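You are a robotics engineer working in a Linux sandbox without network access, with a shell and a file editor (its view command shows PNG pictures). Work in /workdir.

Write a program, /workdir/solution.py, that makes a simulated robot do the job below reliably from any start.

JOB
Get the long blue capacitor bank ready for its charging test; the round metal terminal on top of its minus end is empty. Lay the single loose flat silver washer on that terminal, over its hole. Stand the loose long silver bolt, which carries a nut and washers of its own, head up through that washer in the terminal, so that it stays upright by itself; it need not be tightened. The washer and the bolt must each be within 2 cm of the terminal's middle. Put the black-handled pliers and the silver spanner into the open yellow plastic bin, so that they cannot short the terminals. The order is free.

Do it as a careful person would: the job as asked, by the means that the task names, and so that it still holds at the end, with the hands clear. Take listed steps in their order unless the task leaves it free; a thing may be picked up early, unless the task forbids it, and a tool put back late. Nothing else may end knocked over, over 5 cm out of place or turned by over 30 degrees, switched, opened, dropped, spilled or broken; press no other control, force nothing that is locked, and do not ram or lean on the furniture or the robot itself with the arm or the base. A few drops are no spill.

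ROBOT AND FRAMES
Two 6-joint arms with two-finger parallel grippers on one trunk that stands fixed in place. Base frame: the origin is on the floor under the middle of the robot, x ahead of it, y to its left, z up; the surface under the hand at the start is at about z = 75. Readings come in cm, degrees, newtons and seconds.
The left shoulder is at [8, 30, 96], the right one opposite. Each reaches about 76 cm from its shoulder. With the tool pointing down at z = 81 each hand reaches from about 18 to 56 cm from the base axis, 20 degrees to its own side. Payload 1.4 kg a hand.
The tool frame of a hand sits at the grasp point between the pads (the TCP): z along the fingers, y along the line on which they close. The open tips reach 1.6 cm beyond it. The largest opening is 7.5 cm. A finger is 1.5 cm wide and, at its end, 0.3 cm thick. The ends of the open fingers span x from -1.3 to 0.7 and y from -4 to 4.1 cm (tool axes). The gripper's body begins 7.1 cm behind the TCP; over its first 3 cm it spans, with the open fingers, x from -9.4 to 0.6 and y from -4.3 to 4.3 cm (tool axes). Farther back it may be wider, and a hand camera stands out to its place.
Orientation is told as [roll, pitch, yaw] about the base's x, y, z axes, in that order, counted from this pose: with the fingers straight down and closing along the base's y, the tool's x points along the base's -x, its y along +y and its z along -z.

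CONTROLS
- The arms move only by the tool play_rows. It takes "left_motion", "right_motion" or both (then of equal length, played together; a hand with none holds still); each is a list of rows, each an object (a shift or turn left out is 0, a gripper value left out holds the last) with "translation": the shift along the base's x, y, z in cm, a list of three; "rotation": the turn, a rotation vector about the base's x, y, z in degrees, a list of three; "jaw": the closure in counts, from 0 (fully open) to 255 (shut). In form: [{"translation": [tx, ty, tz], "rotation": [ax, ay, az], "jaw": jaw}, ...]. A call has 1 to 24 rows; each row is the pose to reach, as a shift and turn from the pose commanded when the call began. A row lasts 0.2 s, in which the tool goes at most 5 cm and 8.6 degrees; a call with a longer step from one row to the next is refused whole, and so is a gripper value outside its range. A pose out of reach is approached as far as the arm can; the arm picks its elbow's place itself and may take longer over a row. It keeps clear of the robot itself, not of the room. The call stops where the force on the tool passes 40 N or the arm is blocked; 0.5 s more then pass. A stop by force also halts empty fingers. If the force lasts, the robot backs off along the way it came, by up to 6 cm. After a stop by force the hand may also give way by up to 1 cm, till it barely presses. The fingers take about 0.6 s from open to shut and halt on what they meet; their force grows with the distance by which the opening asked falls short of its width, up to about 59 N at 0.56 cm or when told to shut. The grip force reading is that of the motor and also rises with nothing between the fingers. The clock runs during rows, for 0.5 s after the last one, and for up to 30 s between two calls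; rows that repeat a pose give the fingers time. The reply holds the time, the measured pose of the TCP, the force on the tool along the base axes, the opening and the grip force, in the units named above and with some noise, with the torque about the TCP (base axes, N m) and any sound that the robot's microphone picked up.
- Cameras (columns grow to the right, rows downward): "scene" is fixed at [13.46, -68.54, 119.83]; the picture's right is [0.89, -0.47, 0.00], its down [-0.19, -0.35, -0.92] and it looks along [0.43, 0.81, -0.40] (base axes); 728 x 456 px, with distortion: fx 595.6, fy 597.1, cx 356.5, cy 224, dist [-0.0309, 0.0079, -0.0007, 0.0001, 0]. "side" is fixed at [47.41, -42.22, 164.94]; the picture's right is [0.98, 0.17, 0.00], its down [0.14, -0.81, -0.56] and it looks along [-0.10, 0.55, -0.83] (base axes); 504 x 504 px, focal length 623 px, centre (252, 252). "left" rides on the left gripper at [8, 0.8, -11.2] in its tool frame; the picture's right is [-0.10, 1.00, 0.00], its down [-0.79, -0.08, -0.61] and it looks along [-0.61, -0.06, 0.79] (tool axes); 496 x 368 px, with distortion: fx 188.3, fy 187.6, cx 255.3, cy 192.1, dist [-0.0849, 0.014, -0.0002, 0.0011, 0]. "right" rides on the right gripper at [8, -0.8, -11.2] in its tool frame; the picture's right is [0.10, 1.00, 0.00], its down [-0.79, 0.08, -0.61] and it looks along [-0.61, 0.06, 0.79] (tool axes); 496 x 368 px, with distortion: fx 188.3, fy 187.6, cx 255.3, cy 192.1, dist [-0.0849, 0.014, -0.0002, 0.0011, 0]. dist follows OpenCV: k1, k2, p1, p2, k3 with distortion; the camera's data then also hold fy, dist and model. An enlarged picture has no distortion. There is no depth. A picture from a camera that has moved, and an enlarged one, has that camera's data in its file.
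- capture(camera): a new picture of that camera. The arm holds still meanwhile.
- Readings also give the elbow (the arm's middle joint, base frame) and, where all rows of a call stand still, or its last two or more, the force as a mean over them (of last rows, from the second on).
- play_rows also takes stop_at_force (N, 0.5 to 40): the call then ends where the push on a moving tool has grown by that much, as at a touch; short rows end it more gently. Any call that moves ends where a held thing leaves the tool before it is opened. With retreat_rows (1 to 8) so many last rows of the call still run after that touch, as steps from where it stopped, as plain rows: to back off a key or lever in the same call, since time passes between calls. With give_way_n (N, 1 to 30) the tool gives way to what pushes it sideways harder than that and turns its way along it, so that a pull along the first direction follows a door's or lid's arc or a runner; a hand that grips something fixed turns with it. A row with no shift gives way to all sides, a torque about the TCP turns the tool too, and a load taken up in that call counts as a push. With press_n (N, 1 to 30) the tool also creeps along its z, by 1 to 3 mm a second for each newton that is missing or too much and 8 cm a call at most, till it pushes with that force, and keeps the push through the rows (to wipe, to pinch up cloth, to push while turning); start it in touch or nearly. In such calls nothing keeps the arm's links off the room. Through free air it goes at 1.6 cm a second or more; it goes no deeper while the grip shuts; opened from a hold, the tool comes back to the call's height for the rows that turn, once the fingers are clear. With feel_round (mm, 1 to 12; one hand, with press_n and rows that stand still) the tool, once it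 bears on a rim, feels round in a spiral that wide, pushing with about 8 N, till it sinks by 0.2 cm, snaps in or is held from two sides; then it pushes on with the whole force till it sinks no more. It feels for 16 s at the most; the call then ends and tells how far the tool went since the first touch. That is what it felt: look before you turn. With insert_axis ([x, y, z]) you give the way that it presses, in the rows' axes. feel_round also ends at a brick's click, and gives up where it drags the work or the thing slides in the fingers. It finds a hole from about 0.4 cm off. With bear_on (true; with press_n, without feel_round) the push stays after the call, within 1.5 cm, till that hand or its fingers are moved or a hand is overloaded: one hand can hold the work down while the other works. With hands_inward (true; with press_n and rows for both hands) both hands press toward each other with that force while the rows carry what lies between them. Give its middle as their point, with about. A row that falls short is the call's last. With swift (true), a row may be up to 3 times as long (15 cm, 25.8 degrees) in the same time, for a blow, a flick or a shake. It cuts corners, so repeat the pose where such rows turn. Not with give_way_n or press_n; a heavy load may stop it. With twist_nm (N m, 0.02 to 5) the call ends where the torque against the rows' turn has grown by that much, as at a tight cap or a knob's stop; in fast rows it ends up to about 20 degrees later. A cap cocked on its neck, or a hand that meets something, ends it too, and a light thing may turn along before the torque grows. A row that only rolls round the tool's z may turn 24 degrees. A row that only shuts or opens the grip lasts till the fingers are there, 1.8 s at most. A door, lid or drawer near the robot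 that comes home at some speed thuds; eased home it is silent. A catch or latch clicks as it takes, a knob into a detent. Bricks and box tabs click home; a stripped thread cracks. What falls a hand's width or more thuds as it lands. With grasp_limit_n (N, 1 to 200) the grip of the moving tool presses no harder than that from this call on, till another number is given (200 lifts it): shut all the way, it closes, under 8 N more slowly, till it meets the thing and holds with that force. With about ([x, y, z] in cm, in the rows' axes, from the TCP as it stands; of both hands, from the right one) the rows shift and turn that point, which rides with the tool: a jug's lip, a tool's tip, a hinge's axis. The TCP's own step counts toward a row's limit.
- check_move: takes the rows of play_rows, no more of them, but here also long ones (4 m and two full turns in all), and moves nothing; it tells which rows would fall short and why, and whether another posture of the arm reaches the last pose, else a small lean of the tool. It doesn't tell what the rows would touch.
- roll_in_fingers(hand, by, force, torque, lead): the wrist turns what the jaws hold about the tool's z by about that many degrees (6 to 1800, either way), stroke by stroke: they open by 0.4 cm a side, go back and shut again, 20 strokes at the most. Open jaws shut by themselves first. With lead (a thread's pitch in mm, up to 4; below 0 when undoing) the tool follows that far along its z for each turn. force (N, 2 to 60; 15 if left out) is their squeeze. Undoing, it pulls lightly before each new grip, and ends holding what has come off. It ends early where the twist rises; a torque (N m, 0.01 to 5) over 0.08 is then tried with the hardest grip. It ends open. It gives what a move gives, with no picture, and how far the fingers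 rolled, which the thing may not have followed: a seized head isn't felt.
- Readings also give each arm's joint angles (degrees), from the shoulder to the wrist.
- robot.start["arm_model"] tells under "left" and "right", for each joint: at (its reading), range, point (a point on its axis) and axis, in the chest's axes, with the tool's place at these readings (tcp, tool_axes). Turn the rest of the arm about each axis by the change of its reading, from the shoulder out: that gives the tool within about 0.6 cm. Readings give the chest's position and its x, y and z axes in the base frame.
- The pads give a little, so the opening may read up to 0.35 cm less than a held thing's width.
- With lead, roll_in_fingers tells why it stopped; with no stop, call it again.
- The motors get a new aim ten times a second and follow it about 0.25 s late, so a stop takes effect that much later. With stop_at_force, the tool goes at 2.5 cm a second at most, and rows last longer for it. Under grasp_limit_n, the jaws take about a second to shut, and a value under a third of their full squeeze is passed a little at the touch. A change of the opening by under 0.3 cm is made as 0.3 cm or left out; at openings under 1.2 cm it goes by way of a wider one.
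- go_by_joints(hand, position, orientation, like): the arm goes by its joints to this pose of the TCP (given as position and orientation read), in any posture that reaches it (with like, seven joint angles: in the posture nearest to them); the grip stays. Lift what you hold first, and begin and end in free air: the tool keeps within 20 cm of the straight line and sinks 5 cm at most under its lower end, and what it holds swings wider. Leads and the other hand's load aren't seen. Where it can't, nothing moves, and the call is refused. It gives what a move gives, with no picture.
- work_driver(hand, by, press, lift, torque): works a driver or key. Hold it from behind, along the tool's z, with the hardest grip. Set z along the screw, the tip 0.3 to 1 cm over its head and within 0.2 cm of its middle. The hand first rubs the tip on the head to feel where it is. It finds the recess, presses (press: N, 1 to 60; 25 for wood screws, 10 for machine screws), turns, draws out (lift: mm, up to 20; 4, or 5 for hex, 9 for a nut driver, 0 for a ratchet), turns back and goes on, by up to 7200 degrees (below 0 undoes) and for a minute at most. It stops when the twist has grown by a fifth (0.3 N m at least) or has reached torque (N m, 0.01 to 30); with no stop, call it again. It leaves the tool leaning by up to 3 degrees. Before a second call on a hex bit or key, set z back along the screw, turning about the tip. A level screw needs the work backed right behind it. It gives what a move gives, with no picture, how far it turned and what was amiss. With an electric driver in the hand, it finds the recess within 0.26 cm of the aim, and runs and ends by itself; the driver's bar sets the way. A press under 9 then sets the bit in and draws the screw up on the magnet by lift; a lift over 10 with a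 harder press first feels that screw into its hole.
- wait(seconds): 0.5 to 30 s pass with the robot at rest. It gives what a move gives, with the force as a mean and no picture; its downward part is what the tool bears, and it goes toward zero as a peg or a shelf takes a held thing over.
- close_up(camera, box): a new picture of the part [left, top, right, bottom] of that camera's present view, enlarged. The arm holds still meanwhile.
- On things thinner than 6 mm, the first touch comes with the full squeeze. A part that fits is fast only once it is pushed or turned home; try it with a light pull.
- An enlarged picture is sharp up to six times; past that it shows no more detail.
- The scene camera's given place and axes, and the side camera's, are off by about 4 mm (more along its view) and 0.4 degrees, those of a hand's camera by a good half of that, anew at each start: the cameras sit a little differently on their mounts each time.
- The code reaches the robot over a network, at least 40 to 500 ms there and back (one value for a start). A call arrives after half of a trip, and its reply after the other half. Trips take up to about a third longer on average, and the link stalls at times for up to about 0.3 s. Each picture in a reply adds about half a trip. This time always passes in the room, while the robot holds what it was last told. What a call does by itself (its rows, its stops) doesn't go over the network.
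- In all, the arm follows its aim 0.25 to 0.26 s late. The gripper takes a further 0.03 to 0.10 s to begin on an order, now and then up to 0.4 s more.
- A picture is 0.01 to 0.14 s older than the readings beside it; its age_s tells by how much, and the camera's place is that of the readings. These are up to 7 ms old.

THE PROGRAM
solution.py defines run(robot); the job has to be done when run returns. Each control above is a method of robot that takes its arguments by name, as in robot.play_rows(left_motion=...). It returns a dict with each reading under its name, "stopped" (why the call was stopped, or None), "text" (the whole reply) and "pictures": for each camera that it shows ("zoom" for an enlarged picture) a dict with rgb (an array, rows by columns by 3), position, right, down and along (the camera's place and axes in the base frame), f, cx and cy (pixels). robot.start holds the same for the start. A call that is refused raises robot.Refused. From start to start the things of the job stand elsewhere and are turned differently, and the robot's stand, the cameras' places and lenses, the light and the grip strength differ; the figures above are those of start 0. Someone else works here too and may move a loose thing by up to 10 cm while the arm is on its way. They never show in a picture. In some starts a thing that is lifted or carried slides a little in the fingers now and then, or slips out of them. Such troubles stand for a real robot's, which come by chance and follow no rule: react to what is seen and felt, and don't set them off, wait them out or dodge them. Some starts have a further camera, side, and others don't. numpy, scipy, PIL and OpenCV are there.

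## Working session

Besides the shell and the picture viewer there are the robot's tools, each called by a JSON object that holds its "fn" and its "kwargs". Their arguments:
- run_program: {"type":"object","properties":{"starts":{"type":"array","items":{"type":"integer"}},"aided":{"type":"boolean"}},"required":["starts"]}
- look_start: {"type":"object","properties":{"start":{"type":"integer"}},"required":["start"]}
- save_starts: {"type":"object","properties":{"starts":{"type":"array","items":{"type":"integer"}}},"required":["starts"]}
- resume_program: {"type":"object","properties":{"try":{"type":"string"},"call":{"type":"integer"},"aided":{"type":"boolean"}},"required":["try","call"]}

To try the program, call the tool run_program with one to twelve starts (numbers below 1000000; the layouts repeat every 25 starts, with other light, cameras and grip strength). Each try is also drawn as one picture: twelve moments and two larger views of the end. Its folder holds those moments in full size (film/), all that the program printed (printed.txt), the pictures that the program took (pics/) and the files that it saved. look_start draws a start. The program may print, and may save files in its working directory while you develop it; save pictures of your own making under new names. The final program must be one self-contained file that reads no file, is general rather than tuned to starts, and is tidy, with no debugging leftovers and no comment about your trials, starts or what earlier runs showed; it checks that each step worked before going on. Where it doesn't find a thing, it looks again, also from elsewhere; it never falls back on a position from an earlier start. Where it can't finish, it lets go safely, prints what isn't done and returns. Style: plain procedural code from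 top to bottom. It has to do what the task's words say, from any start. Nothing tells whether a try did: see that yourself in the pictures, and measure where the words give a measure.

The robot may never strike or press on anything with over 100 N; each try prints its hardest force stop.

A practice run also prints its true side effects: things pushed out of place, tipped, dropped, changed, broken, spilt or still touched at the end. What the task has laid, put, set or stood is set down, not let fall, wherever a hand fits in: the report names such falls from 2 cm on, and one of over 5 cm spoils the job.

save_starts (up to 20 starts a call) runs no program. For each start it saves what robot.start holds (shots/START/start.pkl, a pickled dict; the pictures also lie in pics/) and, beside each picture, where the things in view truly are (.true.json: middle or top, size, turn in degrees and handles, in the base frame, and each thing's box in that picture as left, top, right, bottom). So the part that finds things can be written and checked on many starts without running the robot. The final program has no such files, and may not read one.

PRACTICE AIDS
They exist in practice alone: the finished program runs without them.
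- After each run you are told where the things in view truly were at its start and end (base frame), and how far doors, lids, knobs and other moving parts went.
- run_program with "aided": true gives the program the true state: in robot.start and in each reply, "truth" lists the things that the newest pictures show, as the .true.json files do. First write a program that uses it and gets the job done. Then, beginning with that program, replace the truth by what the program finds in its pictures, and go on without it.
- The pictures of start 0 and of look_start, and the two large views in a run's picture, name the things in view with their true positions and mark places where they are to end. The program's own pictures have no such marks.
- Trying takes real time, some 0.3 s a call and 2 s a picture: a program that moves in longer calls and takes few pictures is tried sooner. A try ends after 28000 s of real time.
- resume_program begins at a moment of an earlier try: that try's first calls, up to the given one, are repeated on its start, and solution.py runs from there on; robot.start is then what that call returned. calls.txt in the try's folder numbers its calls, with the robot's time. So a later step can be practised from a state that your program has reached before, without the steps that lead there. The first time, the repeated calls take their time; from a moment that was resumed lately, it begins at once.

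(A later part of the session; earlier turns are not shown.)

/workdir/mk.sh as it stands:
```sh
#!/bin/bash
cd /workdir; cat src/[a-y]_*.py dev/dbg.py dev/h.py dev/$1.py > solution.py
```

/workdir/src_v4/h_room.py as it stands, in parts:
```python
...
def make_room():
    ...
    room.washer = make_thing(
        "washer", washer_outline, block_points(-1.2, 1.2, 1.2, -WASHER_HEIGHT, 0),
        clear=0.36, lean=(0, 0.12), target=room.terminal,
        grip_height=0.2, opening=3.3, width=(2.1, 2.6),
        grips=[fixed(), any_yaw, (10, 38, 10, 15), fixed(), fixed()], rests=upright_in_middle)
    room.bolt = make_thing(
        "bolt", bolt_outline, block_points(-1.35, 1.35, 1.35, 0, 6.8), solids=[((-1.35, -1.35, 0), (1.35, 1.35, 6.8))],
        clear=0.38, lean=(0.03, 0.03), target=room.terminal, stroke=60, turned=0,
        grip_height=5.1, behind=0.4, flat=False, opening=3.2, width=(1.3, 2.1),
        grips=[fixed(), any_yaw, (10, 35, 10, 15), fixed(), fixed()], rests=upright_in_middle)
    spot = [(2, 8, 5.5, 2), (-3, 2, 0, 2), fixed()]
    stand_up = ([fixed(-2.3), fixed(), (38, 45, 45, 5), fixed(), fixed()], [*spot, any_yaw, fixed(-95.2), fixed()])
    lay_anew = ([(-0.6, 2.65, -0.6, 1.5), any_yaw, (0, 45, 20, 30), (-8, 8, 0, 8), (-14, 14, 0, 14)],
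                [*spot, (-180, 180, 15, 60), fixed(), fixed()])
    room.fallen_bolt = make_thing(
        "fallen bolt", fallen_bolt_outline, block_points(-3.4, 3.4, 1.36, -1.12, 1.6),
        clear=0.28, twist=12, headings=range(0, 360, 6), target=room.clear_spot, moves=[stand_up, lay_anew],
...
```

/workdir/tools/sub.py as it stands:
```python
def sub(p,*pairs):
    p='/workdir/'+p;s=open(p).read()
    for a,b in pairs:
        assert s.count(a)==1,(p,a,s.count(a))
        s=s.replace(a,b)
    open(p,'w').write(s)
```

```bash
cd /workdir && cat src/b_arm.py src/i_see.py
```

```text
# ---------------------------------------------------------------- arms

def make_hand(robot, name):
    start = robot.start
    model = start["arm_model"][name]
    chest, axes = np.array(start["chest position"]), nearest_rotation(start["chest axes"])
    hand = SimpleNamespace(
        robot=robot, name=name, side=1 if name == "left" else -1, reading=start,
        home=np.array(model["at"])[JOINTS], limits=np.array(model["range"])[JOINTS],
        pivots=np.array(model["point"])[JOINTS] @ axes.T + chest,
        axes=unit(np.array(model["axis"])[JOINTS] @ axes.T),
        tcp=axes @ model["tcp"] + chest, tool=axes @ nearest_rotation(model["tool_axes"]),
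        zeros=np.zeros(6), offsets=np.zeros(6), sag=np.zeros(6), base_shift=np.zeros(3),
        mount_shift=np.zeros(3), mount_turn=np.eye(3), load=None)
    wrist = hand.pivots[5] + hand.axes[5] * ((hand.pivots[4] - hand.pivots[5]) @ hand.axes[5])
    hand.wrist = hand.tool.T @ (wrist - hand.tcp)
    hand.links = np.linalg.norm(np.diff([*hand.pivots[1:4], wrist], axis=0), axis=1)
    hand.zeros = hand.home - inverse(hand, (hand.tcp, hand.tool))
    hand.limits[2, 0] = hand.zeros[2] + 12                  # short of a straight elbow
    hand.aim = position, rotation = read_pose(hand)
    picture = start["pictures"][name]
    hand.lens = {key: picture[key] for key in ("f", "fy", "cx", "cy", "dist")}
    hand.frame = picture["rgb"].shape[1::-1]
    hand.camera = (rotation.T @ (picture["position"] - position), rotation.T @ picture_axes(picture))
    return hand


def read_pose(hand):
    angles = hand.reading[hand.name + "_orientation"]
    return (np.array(hand.reading[hand.name + "_position"], float),
            Rotation.from_euler("xyz", angles, degrees=True).as_matrix() @ TOOL_DOWN)


def read_joints(hand):
    return np.array(hand.reading[hand.name + "_joint angles"])[JOINTS]


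def opening(hand):
    return hand.reading[hand.name + "_width"]


def forward(hand, joints):
    """Tool pose, and each joint's pivot and axis, at these joint angles."""
    rotation, shift, pivots, axes = np.eye(3), np.zeros(3), [], []
    for pivot, axis, angle in zip(hand.pivots, hand.axes, joints - hand.home):
        pivots.append(rotation @ pivot + shift)
        axes.append(rotation @ axis)
        rotation = rotation @ turn(axis * angle)
        shift = pivots[-1] - rotation @ pivot
    return rotation @ hand.tcp + shift, rotation @ hand.tool, np.array(pivots), np.array(axes)


def inverse(hand, pose):
    """Joint angles for a pose, whatever their limits."""
    position, rotation = pose
    upper, fore, short = hand.links
    x, y, z = np.moveaxis(position + rotation @ hand.wrist - hand.pivots[0], -1, 0)
    swing = np.arctan2(y, x)
    outward, across = ((rotation[..., :2, :] * stacked(np.cos(angle), np.sin(angle))[..., None]).sum(-2)
                       for angle in (swing, swing + np.pi / 2))
    lean = np.arctan2(outward[..., 2], -rotation[..., 2, 2])
    shoulder = hand.pivots[1] - hand.pivots[0]
    out = np.hypot(x, y) - np.hypot(*shoulder[:2]) - short * np.sin(lean)
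    up = z - shoulder[2] + short * np.cos(lean)
    bend = np.arccos(np.clip((out ** 2 + up ** 2 - upper ** 2 - fore ** 2) / (2 * upper * fore), -1, 1))
    lift = np.arctan2(out, up) - np.arctan2(fore * np.sin(bend), upper + fore * np.cos(bend))
    return hand.zeros + np.degrees(stacked(
        -hand.side * swing, lift, bend, -lean - lift - bend,
        hand.side * np.arcsin(across[..., 2]), -hand.side * np.arctan2(across[..., 0], across[..., 1])))


def pose_error(hand, joints):
    """Shift and turn from the read pose of the tool to its true pose at these joint readings."""
    position, rotation, pivots, axes = forward(hand, joints)
    hand_weight = position + rotation @ [-4.4, 0, -14]
    load = np.cross(hand_weight - pivots, axes)[:, 2] / 40
    true_position, true_rotation = forward(hand, joints + hand.offsets + hand.sag * load)[:2]
    return true_position + hand.base_shift - position, true_rotation @ rotation.T


def to_true(hand, pose, joints):
    shift, rotation = pose_error(hand, joints)
    return pose[0] + shift, rotation @ pose[1]


def rough_joints(hand, pose):
    """The joint readings, within a degree, at which the tool truly has a pose."""
    return inverse(hand, (pose[0] - hand.base_shift, pose[1])) - hand.offsets


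def to_read(hand, pose):
    """The read pose at which the tool truly has this pose."""
    joints = rough_joints(hand, pose)
    for _ in range(2):
        shift, rotation = pose_error(hand, joints)
        read = (pose[0] - shift, rotation.T @ pose[1])
        joints = inverse(hand, read)
    return read


def reach_margin(hand, pose):
    """Degrees left to the nearest joint limit at a pose; negative where it is out of reach.

    The last degrees of a straightening elbow add little reach, so they count for less.
    """
    joints = rough_joints(hand, pose)
    return np.minimum((joints - hand.limits[:, 0]) / [1, 1, 3, 1, 1, 1], hand.limits[:, 1] - joints).min(-1)


def raised(hand, pose, rise):
    """The pose higher up, leaned away from the shoulder as far as wrist and elbow need it there."""
    position = pose[0] + rise * UP
    across = unit(np.cross(position - hand.pivots[0], UP))
    lean = np.zeros_like(across[..., :1])
    for step in (16, 16, 8, 4, 2, 1, 0.5, 0):
        rotation = Rotation.from_rotvec(across * (lean + step), degrees=True).as_matrix() @ pose[1]
        joints = rough_joints(hand, (position, rotation))
        short = (joints[..., 3:4] > hand.limits[3, 1] - 5) | (joints[..., 2:3] < hand.limits[2, 0] + 8)
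        lean += step * short
    return position, rotation


def tool_pose(hand):
    return to_true(hand, read_pose(hand), read_joints(hand))


def aimed_pose(hand):
    return to_true(hand, hand.aim, inverse(hand, hand.aim))


def hold_here(hand):
    """Makes the pose that the arm has got to its aim."""
    hand.aim, name = read_pose(hand), hand.name
    with suppress(hand.robot.Refused):
        hand.reading = hand.robot.go_by_joints(
            hand=name, position=hand.reading[name + "_position"], orientation=hand.reading[name + "_orientation"],
            like=hand.reading[name + "_joint angles"])


def play(hand, poses, jaw=None, **options):
    """Sends read poses as rows."""
    for first in range(0, len(poses), 24):
        rows = [{"translation": (position - hand.aim[0]).tolist(),
                 "rotation": turn_vector(rotation @ hand.aim[1].T).tolist(),
                 **({} if jaw is None else {"jaw": jaw})}
                for position, rotation in poses[first:first + 24]]
        try:
            hand.reading = hand.robot.play_rows(**{hand.name + "_motion": rows}, **options)
        except hand.robot.Refused as reason:
            raise Failed(f"a move of the {hand.name} arm was refused: {reason}")
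        reason = hand.reading["stopped"]
        if reason:
            hand.aim = read_pose(hand)
            raise (Slipped if "left the tool" in reason else Failed)(reason)
        if "out of reach" in hand.reading["text"]:
            hold_here(hand)
            raise Failed(f"the {hand.name} arm fell short of a pose")
        hand.aim = poses[first + len(rows) - 1]


def move(hand, *waypoints, step=3.0):
    """Goes on straight lines through true poses. In slow moves each joint is led by as much as it lags."""
    poses = [hand.aim]
    for waypoint in waypoints:
        if reach_margin(hand, waypoint) < -1:
            raise NoWay(f"a pose is out of the {hand.name} arm's reach")
        poses += between(poses[-1], to_read(hand, waypoint), step, min(7.0, 4 * step))
    rows = poses[1:]
    if step <= 1:
        joints = np.array([inverse(hand, pose) for pose in poses])
        leads = JOINT_LAG * np.clip(np.diff(joints, axis=0) / (0.07 * step), -1, 1)
        rows = [forward(hand, angles)[:2] for angles in joints[1:] + leads]
        rows += rows[-1:]
    play(hand, rows + poses[-1:])


def climb(hand, pose, height):
    """Poses from this one straight up to a height."""
    rise = max(height - pose[0][2], 0)
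    return [pose] + [raised(hand, pose, part) for part in np.linspace(0, rise, int(np.ceil(rise / 2.5)) + 1)[1:]]


def travel(hand, goal, height=CRUISE, step=3.0):
    """Goes up to a height, across by the joints, and down to the goal."""
    up, down = climb(hand, aimed_pose(hand), height), climb(hand, goal, height)[::-1]
    across = [forward(hand, joints)[:2] for joints in np.linspace(inverse(hand, up[-1]), inverse(hand, down[0]), 6)]
    across = [raised(hand, pose, max(height - pose[0][2], 0)) for pose in across[1:-1]]
    move(hand, *up[1:], *across, *down, step=step)


def come_to_rest(hand):
    for _ in range(8):
        before = read_pose(hand)[0]
        hand.reading = hand.robot.wait(seconds=0.5)
        if np.linalg.norm(read_pose(hand)[0] - before) < 0.04:
            return


def settle(hand, pose, point=TIP, tolerance=(0.06, 0.12), tries=6):
    """Goes to a pose and nudges the joints past their friction till a point of the tool is in its place.

    The tolerances are sideways and in height.
    """
    move(hand, pose, step=1.0)
    read, push, before = hand.aim, JOINT_LAG, None
    goal = inverse(hand, read)
    for attempt in range(tries):
        position, rotation = read_pose(hand)
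        left = read[0] + read[1] @ point - position - rotation @ point
        if np.hypot(*left[:2]) < tolerance[0] and abs(left[2]) < tolerance[1]:
            return
        behind = goal - inverse(hand, (position, rotation))
        if attempt:
            stuck = (behind * before > 0) & (np.abs(behind) > 0.08)
            push = np.clip(push * np.where(stuck, 1.2, 0.85), 0.6 * JOINT_LAG, 2 * JOINT_LAG)
        before = behind
        beyond = forward(hand, goal + np.sign(behind) * push * (np.abs(behind) > 0.08))[:2]
        play(hand, between(read, beyond, 1.0, 3.0) + [beyond, read])


def bear_down(hand, force):
    """Leans the fingertips on what they touch. The joints are bent so that nothing pushes sideways."""
    joints = inverse(hand, hand.aim)
    position, rotation, pivots, axes = forward(hand, joints)
    levers = np.cross(position + rotation @ TIP - pivots, axes)[:, 2]
    with suppress(Slipped):
        play(hand, between(hand.aim, forward(hand, joints + force * levers / JOINT_STIFFNESS)[:2], 0.5, 1.0))


def set_jaw(hand, width, force=200):
    """Opens or shuts the fingers to a width, pressing no harder than the force."""
    jaw = int(round(255 * (1 - width / FULL_OPENING)))
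    play(hand, [hand.aim] * 4, jaw=jaw, grasp_limit_n=force)
    return opening(hand)


# ---------------------------------------------------------------- finding things

def middle_of(thing, values):
    return placed(values_pose(values), [thing.middle])[0]


def outline_ends(thing, values):
    """A thing's middle, and the points that lie farthest from it along its heading."""
    reach = (thing.hull[:, 0].max() - thing.middle[0]) * np.array([[0, 0, 0], [-1, 0, 0], [1, 0, 0]])
    return placed(values_pose(values), thing.middle + reach)


def spread(thing, slack, tilt=0.0):
    """How far each of a thing's values may be off, when its place may be off by the slack."""
    return [slack, slack, min(slack, 0.3), tilt, tilt, slack * thing.twist, 3.0 * (thing.outline is pliers_outline)]


def both_ways(values):
    return [np.r_[values[:5], values[5] + flip, 0] for flip in (0, 180)]


def lookalikes(thing, values):
    """The values, and others with which the thing has much the same outline."""
    if thing.outline is spanner_outline:
        return [np.r_[values[:6], face] for face in (0, 1)]
    if thing.outline is fallen_bolt_outline:
        return both_ways(values)
    return [values]


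def fit_thing(views, thing, values, slack):
    """Fits a thing near a place. Gives its values and the share of its outline that shows."""
    doubts = spread(thing, slack, thing.lean[int(values[2] > BENCH + 3)])
    fits = [fit_outline(views, thing.outline, start, doubts) for start in lookalikes(thing, values)]
    return max(fits, key=lambda fit: fit[1])


def only_terminal(view, terminal, values, share):
    """Whether what was fitted as the washer, with this share of its outline, is just the bare terminal."""
    if np.linalg.norm((values - terminal.values)[:2]) > 1.6 or values[2] < BENCH + 3:
        return False
    bare, bare_share = fit_thing([view], terminal, terminal.values, 0.5)
    return bare_share > share + 0.07 and bare[2] < terminal.values[2] + 0.8


def measure(hand, thing, values, slack, doubt=1.0):
    """Takes a close picture and fits a thing there. Gives its values, or None if too little of it shows."""
    view = look(hand, middle_of(thing, values), thing.radius + 2 * slack)
    found, share = fit_thing([view], thing, values, slack)
    if thing.outline is washer_outline and only_terminal(view, thing.target, found, share):
        return None
    return found if share > thing.clear * doubt and abs(found[2] - values[2]) < 1.2 else None


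def follow(hand, thing, slack, doubt=None):
    """Measures a thing again, near where it was."""
    values = measure(hand, thing, thing.values, slack, doubt or 0.55 + 0.7 * slack)
    if values is None:
        raise Failed(f"the {thing.name} cannot be seen in the expected place")
    thing.values = values


def look_round(hand, room, forms, spot):
    """Looks at the surroundings of a spot from two sides, and gives the likeliest places there of a thing's forms."""
    views = []
    for swing in (-30, 30):
        with suppress(NoWay):
            travel(hand, vantage(hand, room, spot[None] + forms[0].height * UP, swing))
            views.append(look(hand, spot, 13 + forms[0].radius))
    places = [(fit_thing(views, form, values, 0.4)[1] / form.clear * 0.95 ** rank, form, values)
              for form in forms for rank, values in enumerate(search(views, form, spot[2], spot))]
    return [place[1:] for place in sorted(places, key=lambda place: -place[0])[:2]]


def guesses(hand, room, forms):
    """Where a thing may be, and in which form, the likeliest first. When they run out, the hand looks for more."""
    thing, mouth = forms[0], room.terminal.values[:3]
    known = [(form, form.values) for form in forms if form.values is not None]
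    yield from known
    if thing.taken_from is None:
        yield from ((thing, values) for values in search(room.views, thing, BENCH)[:2])
    elif thing.target is room.terminal:
        yield thing, np.r_[mouth + thing.height * UP, 0, 0, 0, 0]
    hint = (known[0][1] if known else mouth)[:2]
    yield from look_round(hand, room, forms, np.r_[hint, BENCH])
    if thing.target is room.terminal:
        yield from look_round(hand, room, [thing], mouth - 0.45 * UP)
    spots = [np.array([x, y, BENCH]) for x in (34, 52) for y in range(-32, 49, 16) if y * hand.side > -20]
    for spot in sorted(spots, key=lambda spot: np.linalg.norm(spot[:2] - hint)):
        yield from look_round(hand, room, forms, spot)


def find(hand, room, *forms):
    """Makes sure where a thing is, with a close picture from above. Gives the form in which it was found."""
    for form, guess in guesses(hand, room, forms):
        with suppress(NoWay):
            travel(hand, vantage(hand, room, outline_ends(form, guess)))
            values = measure(hand, form, guess, 0.5, 1.1)
            if values is not None:
                for other in forms:
                    other.values = values if other is form else None
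                return form
    raise NoWay(f"the {hand.name} camera does not find the {forms[0].name}")


def find_terminal(hand, room, bank):
    """Looks at the bank's ends, the nearer one first, for the terminal that is empty."""
    ends = both_ways(bank)
    tops = [placed(values_pose(end), [TERMINAL])[0] for end in ends]
    if room.terminal.values is not None and min(np.linalg.norm(tops - room.terminal.values[:3], axis=1)) < 2.5:
        return
    for end, top in sorted(zip(ends, tops), key=lambda pair: np.linalg.norm(pair[1])):
        room.bank.values = end
        for swing in (0, 40):
            travel(hand, vantage(hand, room, top[None], swing))
            room.terminal.values = measure(hand, room.terminal, np.r_[top, 0, 0, 0, 0], 0.7)
            if room.terminal.values is not None:
                end[:2] += room.terminal.values[:2] - top[:2]
                return
    raise Failed("no empty terminal is to be seen")


def find_hole(hand, room):
    """Measures the washer on the terminal, and the hole through it. Gives how far apart their middles are."""
    washer, terminal = room.washer, room.terminal
    view = look(hand, washer.values[:3], 2.8)
    values, share = fit_outline([view], washer_outline, np.r_[washer.values[:3], 0, 0, 0, 0], spread(washer, 0.4))
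    if share < 0.3 or only_terminal(view, terminal, values, share):
        raise Failed("the washer is not to be seen on the terminal")
    top = values[:3]
    expected = np.r_[(top + terminal.values[:3])[:2] / 2, top[2] - WASHER_HEIGHT]
    mouth, hole_share = fit_outline([view], hole_outline, expected, [0.2, 0.2, 0],
                                    lambda view: washer_window(top, view))
    if hole_share < 0.12 or np.linalg.norm((mouth - terminal.values[:3])[:2]) > 0.7:
        raise Failed("the terminal's hole is not to be seen through the washer")
    washer.values, terminal.values[:3] = values, mouth
    return np.linalg.norm((mouth - top)[:2])


def map_room(hands, room):
    """Looks over the bench with both hands, and places the bank and the bin by their colours."""
    for hand in hands:
        park(hand)
    views = [view for hand in hands for view in survey(hand, 2 * (room.bank.values is not None))]
    if min(calibrate(hands, views)) < 100:
        raise Failed("the pictures are too poor to measure with")
    bank_score, bank = footprint(views, blue, (37.4, 6.2, 13.6))
    bin_score, box = footprint(views, yellow, (23, 14.5, 12.3))
    if bank_score < 0.15 or bin_score < 0.3:
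        raise Failed("the bank or the bin is not to be seen")
    nearest = sorted(views, key=lambda view: np.linalg.norm(view.position - box[:3]))[:8]
    fits = [fit_outline(nearest, bin_outline, values, spread(room.bin, 1.0)) for values in both_ways(box)]
    room.bin.values = max(fits, key=lambda fit: fit[1])[0]
    if room.bolt.values is None and room.fallen_bolt.values is None:
        room.bolt.values = search(views, room.bolt, BENCH)[0]
    hand = min(hands, key=lambda hand: np.linalg.norm(hand.pivots[0] - bank[:3]))
    find_terminal(hand, room, bank)
    park(hand)
    room.views = views
```

```bash
cd /workdir && grep -n "FINGER" src/*.py | head; sed -n 1,200p dev/g1.py; cat dev/p9.py; ls runs | tail -12; grep -n -i "grip" runs/083_start263/log.txt | head -40
```

```text
src/c_cam.py:77:FINGER = np.array([[1.6, -0.62, 0.3], [0.2, -1.8, 0.55], [-1.8, -3.6, 1.2], [-3.7, -5.8, 1.9], [-5.5, -9.2, 2.6]])
src/c_cam.py:89:                   for z, back, thick in FINGER + [0.04, 0, 0]]
src/g_plan.py:14:    z, back, thick = FINGER[1:].T
_persist=persist
def persist(step,thing,hands,room):
    out=_persist(step,thing,hands,room);ck(thing.name,hands,room);return out
_map=map_room
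def map_room(hands,room):
    _map(hands,room);print('bank',room.bank.values,'bin',room.bin.values)
    if not os.path.exists('mapped.pkl'):ck('mapped',hands,room)
def go(robot):
    hands, room = [make_hand(robot, name) for name in ("left", "right")], make_room()
    undone = []
    for tool in (room.spanner, room.pliers):
        if not persist(stow, tool, hands, room):
            undone.append(f"the {tool.name} into the bin")
    if not persist(lay_washer, room.washer, hands, room):
        undone += ["the washer onto the terminal", "the bolt into the terminal"]
    elif not persist(stand_bolt, room.bolt, hands, room):
        undone.append("the bolt into the terminal")
    print(f"Not done: {', '.join(undone)}." if undone else "The job is done.")
def run(robot):
    robot=Counted(robot);ROBOT[0]=robot
    try:go(robot)
    finally:save(robot)
_well=pad_overlap
def pad_overlap(w):print('GRIP',invert(w.grip)[0]-TIP,'%.2f'%_well(w));return _well(w)
exec(open('/workdir/dev/lib.py').read())
hands,st,_=pickle.load(open('/workdir/runs/083_start264/washer.pkl','rb'))
hand=hands[0]
_ch=choose;OUT=[]
def choose(c,r):
    o=_ch(c,r);OUT.append(o);return o
for dx,dy in((-5,5),(-5,0),(-5,-5),(0,5),(0,0),(0,-5),(5,5),(5,0),(5,-5)):
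    line=[]
    for gh in(5.1,4.2,3.6):
        room=make_room();d=np.array([dx,dy,0,0,0,0,0.])
        room.bank.values=np.array([43.5,29.9,75,0,0,278,0])+d;room.bin.values=np.array([53,-17,75,0,0,180,0])+d
        room.terminal.values=np.array([45.87,13.35,89.3,0,0,0,0])+d;room.bolt.values=np.array([34,20,75,0,0,0,0])+d
        room.bolt.grip_height=gh
        try:g=plan_grip(hand,room,room.bolt)[0]
        except NoWay:g=None
        v,t=OUT[-1];gap=clearance(placed(compose(values_pose(room.bolt.values),g),hand_points(3.2)),obstacles(room,room.bolt)) if g else -9
        line.append('yaw %4.0f p %2.0f rest %4.0f t %.1f gap %.1f'%(v[1],v[2],v[8],t,gap))
    print((dx,dy),' | '.join(line))
079_start254
080_start253
081_start253
081_start259
082_start245
082_start254
082_start259
083_start262
083_start263
083_start264
083_start270
083_start278
50:GRIP [-0.26 -0.02 -0.27] 0.27
```

```bash
cd /workdir && cat src/c_cam.py src/d_fit.py src/f_find.py
```

```text
# ---------------------------------------------------------------- cameras

def picture_axes(picture):
    return nearest_rotation([picture["right"], picture["down"], picture["along"]])


def make_view(picture):
    return SimpleNamespace(
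        rgb=picture["rgb"], position=np.array(picture["position"], float), axes=picture_axes(picture),
        focal=np.array([picture["f"], picture.get("fy", picture["f"])]),
        centre=np.array([picture["cx"], picture["cy"]]) - 0.5, dist=np.array(picture.get("dist", np.zeros(5))),
        hand=None)


def camera_pose(hand, tool):
    mount = TIP + hand.mount_turn @ (hand.camera[0] + hand.mount_shift - TIP)
    return tool[0] + tool[1] @ mount, tool[1] @ hand.mount_turn @ hand.camera[1]


def place_view(view):
    """Gives a hand camera's view the true poses of the tool and of the camera."""
    view.tool = to_true(view.hand, view.read, view.joints)
    view.position, view.axes = camera_pose(view.hand, view.tool)


def hand_view(hand, picture):
    view = make_view(picture)
    rotation = view.axes @ hand.camera[1].T
    view.hand, view.joints, view.opening = hand, read_joints(hand), opening(hand)
    view.read = (view.position - rotation @ hand.camera[0], rotation)
    place_view(view)
    return view


def look(hand, target=None, radius=0.0):
    """A picture from the hand's camera: the whole view, or enlarged to a radius round a target."""
    come_to_rest(hand)
    if target is None:
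        return hand_view(hand, hand.robot.capture(camera=hand.name)["pictures"][hand.name])
    position, axes = camera_pose(hand, tool_pose(hand))
    whole = SimpleNamespace(
        position=position, axes=axes, focal=np.array([hand.lens["f"], hand.lens["fy"]]),
        centre=np.array([hand.lens["cx"], hand.lens["cy"]]), dist=np.array(hand.lens["dist"]))
    frame = np.array(hand.frame, float)
    height = hand.lens["f"] * radius / np.linalg.norm(target - whole.position)
    half = frame / frame[1] * np.clip(height, frame[1] / 12, frame[1] / 2.05)
    middle = np.clip(project(whole, target), half, frame - half)
    box = [int(round(edge)) for edge in (*(middle - half), *(middle + half))]
    return hand_view(hand, hand.robot.close_up(camera=hand.name, box=box)["pictures"]["zoom"])


def project(view, points):
    """Pixels of points; those behind the camera or far outside its view land far off the picture."""
    local = (points - view.position) @ view.axes
    plane = local[..., :2] / np.maximum(local[..., 2:], 1e-3)
    if view.dist.any():
        k1, k2, p1, p2 = view.dist[:4]
        plane = np.clip(plane, -3, 3)
        x, y = plane[..., 0], plane[..., 1]
        r2 = x * x + y * y
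        gain = 1 + k1 * r2 + k2 * r2 * r2
        plane = np.stack([x * gain + 2 * p1 * x * y + p2 * (r2 + 2 * x * x),
                          y * gain + 2 * p2 * x * y + p1 * (r2 + 2 * y * y)], axis=-1)
    return np.clip(plane * view.focal + view.centre, -9999, 9999)


def sight_lines(view, pixels):
    """Directions of pixels in the camera's own axes, scaled to a depth of one."""
    plane = (np.asarray(pixels, float).reshape(-1, 1, 2) - view.centre) / view.focal
    plane = cv2.undistortPointsIter(plane, np.eye(3), view.dist, None, None, (3, 30, 1e-9))
    return np.c_[plane.reshape(-1, 2), np.ones(len(plane))]


# ---------------------------------------------------------------- calibration

# Finger sections in the tool frame: z, x of the edge away from the camera, thickness.
FINGER = np.array([[1.6, -0.62, 0.3], [0.2, -1.8, 0.55], [-1.8, -3.6, 1.2], [-3.7, -5.8, 1.9], [-5.5, -9.2, 2.6]])


def own_hand_mask(view):
    """255 where a hand camera sees the room, 0 where it sees its own gripper."""
    mask = np.full(view.rgb.shape[:2], 255, np.uint8)
    if view.hand is None:
        return mask
    parts = [[(x, y, z) for x in (-9.4, 0.6) for y in (-6.0, 6.0) for z in (-6.3, -10.5)],
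             [(x, y, z) for x in (-7.5, -1.0) for y in (-3.5, 3.5) for z in (-10.0, -17.0)]]
    for side in (-1, 1):
        corners = [[(x, side * (view.opening / 2 + y), z) for x in (back, TIP[0] + 0.04) for y in (-0.04, thick + 0.05)]
                   for z, back, thick in FINGER + [0.04, 0, 0]]
        parts += [upper + lower for upper, lower in zip(corners, corners[1:])]
    for part in parts:
        pixels = project(view, view.tool[0] + np.array(part) @ view.tool[1].T)
        cv2.fillConvexPoly(mask, cv2.convexHull(np.int32(pixels)), 0)
    return cv2.erode(mask, np.ones((5, 5), np.uint8))


def feature_matches(views):
    """Rows of: both views' numbers, both sight lines, and the match's uncertainty in pixels."""
    sift, features, rows = cv2.SIFT_create(contrastThreshold=0.02, enable_precise_upscale=True), [], []
    for view in views:
        grey = (255 * (cv2.cvtColor(view.rgb, cv2.COLOR_RGB2GRAY) / 255) ** 0.6).astype(np.uint8)
        points, words = sift.detectAndCompute(grey, own_hand_mask(view))
        features.append((sight_lines(view, [point.pt for point in points]),
                         np.sqrt(words / words.sum(1, keepdims=True)), np.array([point.size for point in points])))
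    for i, (lines_i, words_i, sizes_i) in enumerate(features):
        for j, (lines_j, words_j, sizes_j) in enumerate(features[:i]):
            likeness = words_i @ words_j.T
            best, ranked = likeness.argmax(1), np.sort(likeness, axis=1)
            clear = 1 - ranked[:, -1] < 0.5 * (1 - ranked[:, -2])
            a = np.flatnonzero(clear & (likeness.argmax(0)[best] == np.arange(len(best))))
            if len(a) >= 12:
                b = best[a]
                rows.append(np.c_[[i] * len(a), [j] * len(a), lines_i[a], lines_j[b],
                                  0.3 + 0.025 * (sizes_i[a] + sizes_j[b])])
    return np.vstack(rows) if rows else np.zeros((0, 9))


def calibrate(hands, views):
    """Finds the joint offsets, sag and camera mounts with which the views' sight lines meet."""
    matches = feature_matches(views)
    first, second = matches[:, 0].astype(int), matches[:, 1].astype(int)

    def apply(values):
        for hand, own in zip(hands, values.reshape(len(hands), -1)):
            hand.offsets = own[:6] * [0.5, 0.7, 0.8, 3, 3, 3]
            hand.sag = np.r_[0, [0.42, 0.78, 2.3, 1.6] + own[6:10] * [0.15, 0.3, 0.5, 0.4], 0]
            hand.mount_turn = turn(0.2 * own[10:13])
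            hand.base_shift = np.zeros(3)
            hand.base_shift = 0.25 * own[13:16] - pose_error(hand, hand.home)[0]
        for view in views:
            place_view(view)

    def misses(values):
        apply(values)
        positions, axes = np.array([view.position for view in views]), np.array([view.axes for view in views])
        a = np.einsum("nij,nj->ni", axes[first], matches[:, 2:5])
        b = np.einsum("nij,nj->ni", axes[second], matches[:, 5:8])
        base = positions[second] - positions[first]
        across_a, across_b = np.cross(base, a), np.cross(base, b)
        spread = np.sqrt((across_a ** 2).sum(1) + (across_b ** 2).sum(1))
        return (across_a * b).sum(1) / spread * views[0].focal[0] / matches[:, 8]

    def residuals(values, scale):
        miss = misses(values)
        return np.r_[np.sign(miss) * scale * np.sqrt(np.log1p((miss / scale) ** 2)) / 2, values]

    values = np.zeros(16 * len(hands))
    for scale, tolerance in ((10, 1e-2), (3, 1e-3), (1, 1e-5)):
        values = least_squares(residuals, values, args=(scale,), ftol=tolerance).x
    met = np.abs(misses(values)) < 1.5
    owner = np.array([hands.index(view.hand) for view in views])
    return [int((met & (owner[first] == k) & (owner[second] == k)).sum()) for k in range(len(hands))]


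# Survey poses of the left hand (x, y, z, yaw, pitch, roll); the right hand's are mirrored.
SURVEY = [(30, 30, 100, 0, 0, 0), (30, 19, 100, -10, 0, 0), (27, 7, 100, -25, 3, 0), (32, 12, 100, -55, 8, 0),
          (37, 19, 101, -30, 14, 10), (44, 18, 99, -15, 36, 0), (43, 7, 102, -15, 26, -8), (37, 9, 100, 18, 15, 0),
          (32, 14, 100, 45, 8, 0), (26, 22, 98, 12, 14, 0)]


def survey(hand, rise):
    """Pictures of the bench from many sides. On the way, measures where the camera sits on the hand."""
    side, views, tips = hand.side, [], []
    for number, (x, y, z, yaw, pitch, roll) in enumerate(SURVEY):
        pose = np.array([x, side * y, z], float), attitude(side * yaw, pitch, side * roll)
        move(hand, raised(hand, pose, rise), step=4.0)
        views.append(look(hand))
        if number in (2, 5, 6):
            tips.append(look(hand, views[-1].tool[0], 4.0))
    shift, share = fit_outline(tips, fingertip_outline, np.zeros(3), [0.25] * 3,
                               lambda view: np.ones(view.rgb.shape[:2]))
    if share < 0.4:
        raise Failed(f"the {hand.name} camera does not show the fingertips")
    hand.mount_shift = hand.mount_shift + shift
    park(hand)
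    return views


def park(hand):
    travel(hand, (np.array([28.0, hand.side * 32, CRUISE]), attitude(0, 10)), step=4.0)
    set_jaw(hand, FULL_OPENING)


# ---------------------------------------------------------------- outlines

def edge_field(rgb, blur=1.2):
    """For each pixel, how clear an edge is there, as a vector at twice the angle of its normal."""
    shade = cv2.GaussianBlur(np.sqrt(rgb.astype(np.float32) + 4), (0, 0), blur)
    dx, dy = cv2.Sobel(shade, cv2.CV_32F, 1, 0), cv2.Sobel(shade, cv2.CV_32F, 0, 1)
    field = np.dstack([(dx * dx - dy * dy).sum(2), 2 * (dx * dy).sum(2)])
    strength = np.sqrt(np.linalg.norm(field, axis=2)) + 1e-4
    ridge = cv2.morphologyEx(strength, cv2.MORPH_TOPHAT, np.ones((9, 9), np.uint8)) + 1e-4
    peak = cv2.dilate(ridge, np.ones((5, 5), np.uint8))
    grain = max(np.percentile(strength, 40), 0.15)
    return field * ((ridge / strength) ** 2 / (peak * np.hypot(peak, 8 * grain)))[..., None]


def strokes(*lines):
    """The short strokes, as pairs of points, that make up some lines of points."""
    return np.concatenate([np.stack([line[:-1], line[1:]], axis=1) for line in lines])


def polyline(corners, counts):
    corners = np.array(corners, float)
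    legs = zip(corners, corners[1:], np.resize(counts, len(corners) - 1))
    return np.vstack([np.linspace(a, b, count, endpoint=False) for a, b, count in legs] + [corners[-1:]])


def arc(view, centre, axis, radius, start=-180, end=180):
    """Part of a circle; its angles count from the side that faces the camera."""
    across = unit(np.cross(axis, view.position - centre))
    angles = np.radians(np.linspace(start, end, (end - start) // 8 + 1))[:, None]
    return centre + radius * (np.cos(angles) * np.cross(across, axis) + np.sin(angles) * across)


def flanks(view, start, end, radius, count):
    """The two lines that bound a rod in a view."""
    across = radius * unit(np.cross(end - start, view.position - start))
    return [np.linspace(start, end, count) + side * across for side in (-1, 1)]


def outline_pixels(view, outline):
    """Middles of an outline's strokes in a view, and their normals in the form of an edge field.

    Strokes that look very short there count for less.
    """
    ends = project(view, outline)
    x, y = (ends[:, 1] - ends[:, 0] + 1e-6).T
    weights = np.minimum(np.hypot(x, y), 8)
    return ends.mean(1), np.c_[y * y - x * x, -2 * x * y] * (weights / weights.mean() / (x * x + y * y))[:, None]


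def sample(field, pixels):
    return cv2.remap(field, np.float32(pixels), None, cv2.INTER_LINEAR)


def fit_outline(views, outline, start, spread, window=own_hand_mask):
    """Searches round the start for the values with which outline(values, view) lies on the views' edges.

    Only edges inside window(view) count. Returns the values, and the share of the outline there that finds an edge.
    """
    random = np.random.default_rng(0)
    masks = [np.float32(window(view) > 0) for view in views]
    fields = [edge_field(view.rgb) * mask[..., None] for view, mask in zip(views, masks)]
    start, steps = np.array(start, float), np.diag(np.array(spread, float))
    crowd, leader = random.normal(size=(12000, len(start))), np.zeros(len(start))
    for blur in (3.0, 2.5, 2.0, 1.5, 1.0, 0.7, 0.4, 0.2):
        scores, stiffness = -0.001 * (crowd ** 2).sum(1), 4 * np.eye(len(start))
        for view, field in zip(views, fields):
            values = start + leader @ steps
            pixels, normals = outline_pixels(view, outline(values, view))
            nudged = np.array([project(view, outline(values + step / 10, view)).mean(1) for step in steps])
            slopes = (nudged - pixels) * 10
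            soft = cv2.GaussianBlur(field, (0, 0), blur) * np.hypot(1, blur / 1.2) if blur > 0.8 else field
            found = sample(soft, pixels + np.tensordot(crowd - leader, slopes, 1))
            scores += found.reshape(len(crowd), -1) @ normals.ravel() / len(pixels) / len(views)
            angles = np.arctan2(normals[:, 1], normals[:, 0]) / 2
            across = slopes[..., 0] * np.cos(angles) + slopes[..., 1] * np.sin(angles)
            stiffness += across @ across.T / len(pixels) / len(views) / blur ** 2
        best = crowd[np.argsort(-scores)[:30]]
        leader = best[0]
        crowd = np.repeat(best, 80, axis=0)
        crowd += random.multivariate_normal(0 * leader, np.linalg.inv(stiffness), len(crowd))
        crowd[::80] = best
    values, found, seen = start + np.median(best, axis=0) @ steps, 0, 0
    for view, field, mask in zip(views, fields, masks):
        pixels, normals = outline_pixels(view, outline(values, view))
        found += (sample(field, pixels[None])[0] * normals).sum()
        seen += max(sample(mask, pixels[None])[0] @ np.hypot(*normals.T), len(pixels) / 3)
    return values, found / seen




# ---------------------------------------------------------------- searching the bench

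PLAN_CORNER, PLAN_SIZE = np.array([16.0, -50.0]), (58, 115)     # the part of the bench that is searched


def plan_pixels(view, height, scale):
    """Where the cells of a plan of the bench, at a height, lie in a view."""
    cells = np.moveaxis(np.mgrid[:PLAN_SIZE[0] + 1, :PLAN_SIZE[1] + 1], 0, -1) + PLAN_CORNER
    pixels = np.float32(project(view, np.dstack([cells, np.full(cells.shape[:2], height)])))
    rows, columns = np.float32(np.mgrid[:PLAN_SIZE[0] * scale, :PLAN_SIZE[1] * scale] / scale)
    return cv2.remap(pixels, columns, rows, cv2.INTER_LINEAR)


def yellow(rgb):
    red, green, blue = np.moveaxis(cv2.blur(rgb, (3, 3)) + 2.0, -1, 0)
    return (blue < 0.5 * green) & (green > 0.4 * red + 1.2 * np.minimum(blue, 0.2 * red)) & (green < 1.15 * red)


def blue(rgb):
    red, green, blue = np.moveaxis(cv2.blur(rgb, (3, 3)) + 2.0, -1, 0)
    return (blue > 1.3 * red) & (blue > 1.15 * green)


def footprint(views, colour, size):
    """The likeliest place of an upright block of a colour and size, as (score, values)."""
    layers = [np.dstack([colour(view.rgb) * own_hand_mask(view), own_hand_mask(view)]) for view in views]
    solid = 1.0
    for level in np.linspace(1.0, size[2] - 1.0, 4):
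        votes = sum(sample(layer, plan_pixels(view, BENCH + level, 2)) / 255 for view, layer in zip(views, layers))
        solid = np.minimum(solid, votes[..., 0] / (votes[..., 1] + 0.5))
    cells, places = np.moveaxis(np.mgrid[-46:47, -46:47], 0, -1) / 2, []
    for angle in range(0, 180, 2):
        outside = (np.abs(cells @ turn([0, 0, angle])[:2, :2]) - np.array(size[:2]) / 2).max(2)
        body, margin = np.clip(0.5 - 2 * outside, 0, 1), (outside > 0.5) & (outside < 3)
        stencil = body / body.sum() - margin / margin.sum()
        scores = cv2.filter2D(solid ** 2, -1, stencil, borderType=cv2.BORDER_REPLICATE)
        cell = np.unravel_index(scores.argmax(), scores.shape)
        places.append((scores[cell], np.r_[np.array(cell) / 2 + PLAN_CORNER, BENCH, 0, 0, angle, 0]))
    return max(places, key=lambda place: place[0])


def plan_edges(views, height, scale):
    """The edges that the views agree on in a level plane."""
    total, weights = 0, 0.5
    for view in views:
        pixels = plan_pixels(view, height, scale)
        weight = sample(np.float32(cv2.erode(own_hand_mask(view), None, borderValue=0) > 0), pixels)
        detail = np.abs(np.linalg.det(np.stack(np.gradient(pixels, axis=(0, 1)), axis=-1)))
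        weight *= np.minimum(detail, 1.5)
        if height < BENCH + 3:
            weight *= 1 - sample(np.float32(yellow(view.rgb) | blue(view.rgb)), pixels)
        total = total + edge_field(sample(view.rgb, pixels), 0.8) * weight[..., None]
        weights = weights + weight
    return cv2.GaussianBlur(total / weights[..., None], (0, 0), 0.8)


def search(views, thing, floor, near=None, scale=6):
    """The likeliest places, the best first, of a thing that rests at the height of a floor, maybe near a spot."""
    if not views:
        return []
    overhead = SimpleNamespace(position=np.array([-300.0, 0.0, 1000.0]))
    disc = cv2.getStructuringElement(cv2.MORPH_ELLIPSE, (9, 9))
    fields, best, best_heading = {}, -1, 0
    for angle in thing.headings:
        lines = thing.outline(np.array([0, 0, thing.height, 0, 0, angle, 0], float), overhead)
        lines = lines[np.abs(unit(lines[:, 0] - lines[:, 1])[:, 2]) < 0.35]
        x, y = (lines[:, 1, :2] - lines[:, 0, :2]).T
        normals = np.c_[x * x - y * y, -2 * x * y] / np.hypot(x, y)[:, None]
        levels, scores = np.round(lines[:, 0, 2] / 3), 0
        for level in set(levels):
            own = levels == level
            if level not in fields:
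                field = plan_edges(views, floor + lines[own, :, 2].mean(), scale)
                fields[level] = *cv2.split(field), (field ** 2).sum(2)
            half = int(np.abs(lines[own, :, :2]).max() * scale) + scale
            stencil = np.zeros((2 * half + 1, 2 * half + 1, 3), np.float32)
            cells = np.rint(np.linspace(*lines[own, :, :2].swapaxes(0, 1), 9)[1::2] * scale).astype(int) + half
            np.add.at(stencil[..., :2], (cells[..., 0], cells[..., 1]), normals[own] / 4)
            stencil[..., 2] = cv2.dilate(np.float32(stencil.any(2)), disc)
            sums = [cv2.filter2D(fields[level][k], -1, stencil[..., k]) for k in range(3)]
            scores += (sums[0] + sums[1]) / np.sqrt(sums[2] / stencil[..., 2].sum() + 0.05 ** 2)
        scores /= np.hypot(x, y).sum()
        best_heading, best = np.where(scores > best, angle, best_heading), np.maximum(scores, best)
    if near is not None:
        away = np.moveaxis(np.indices(best.shape), 0, -1) / scale + PLAN_CORNER - near[:2]
        best = best * np.exp(-(away ** 2).sum(2) / 30 ** 2)
    peaks = np.argwhere(best == cv2.dilate(best, np.ones((2 * scale + 1,) * 2, np.uint8)))
    return [np.r_[np.array(cell) / scale + PLAN_CORNER, floor + thing.height, 0, 0, best_heading[cell], 0]
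            for cell in sorted(map(tuple, peaks), key=lambda cell: -best[cell])[:16]]
```

```bash
cd /workdir && rm -rf src_v5 && cp -r src src_v5 && cat src/[a-z]_*.py > final_v5.py && python - <<'E'
exec(open('/workdir/tools/sub.py').read())
sub('src/h_room.py',("grip_height=5.1, behind=0.4","grip_height=3.9, behind=0.4"))
E
./mk.sh g1 && python -c "import solution"
```

```text
(no output)
```

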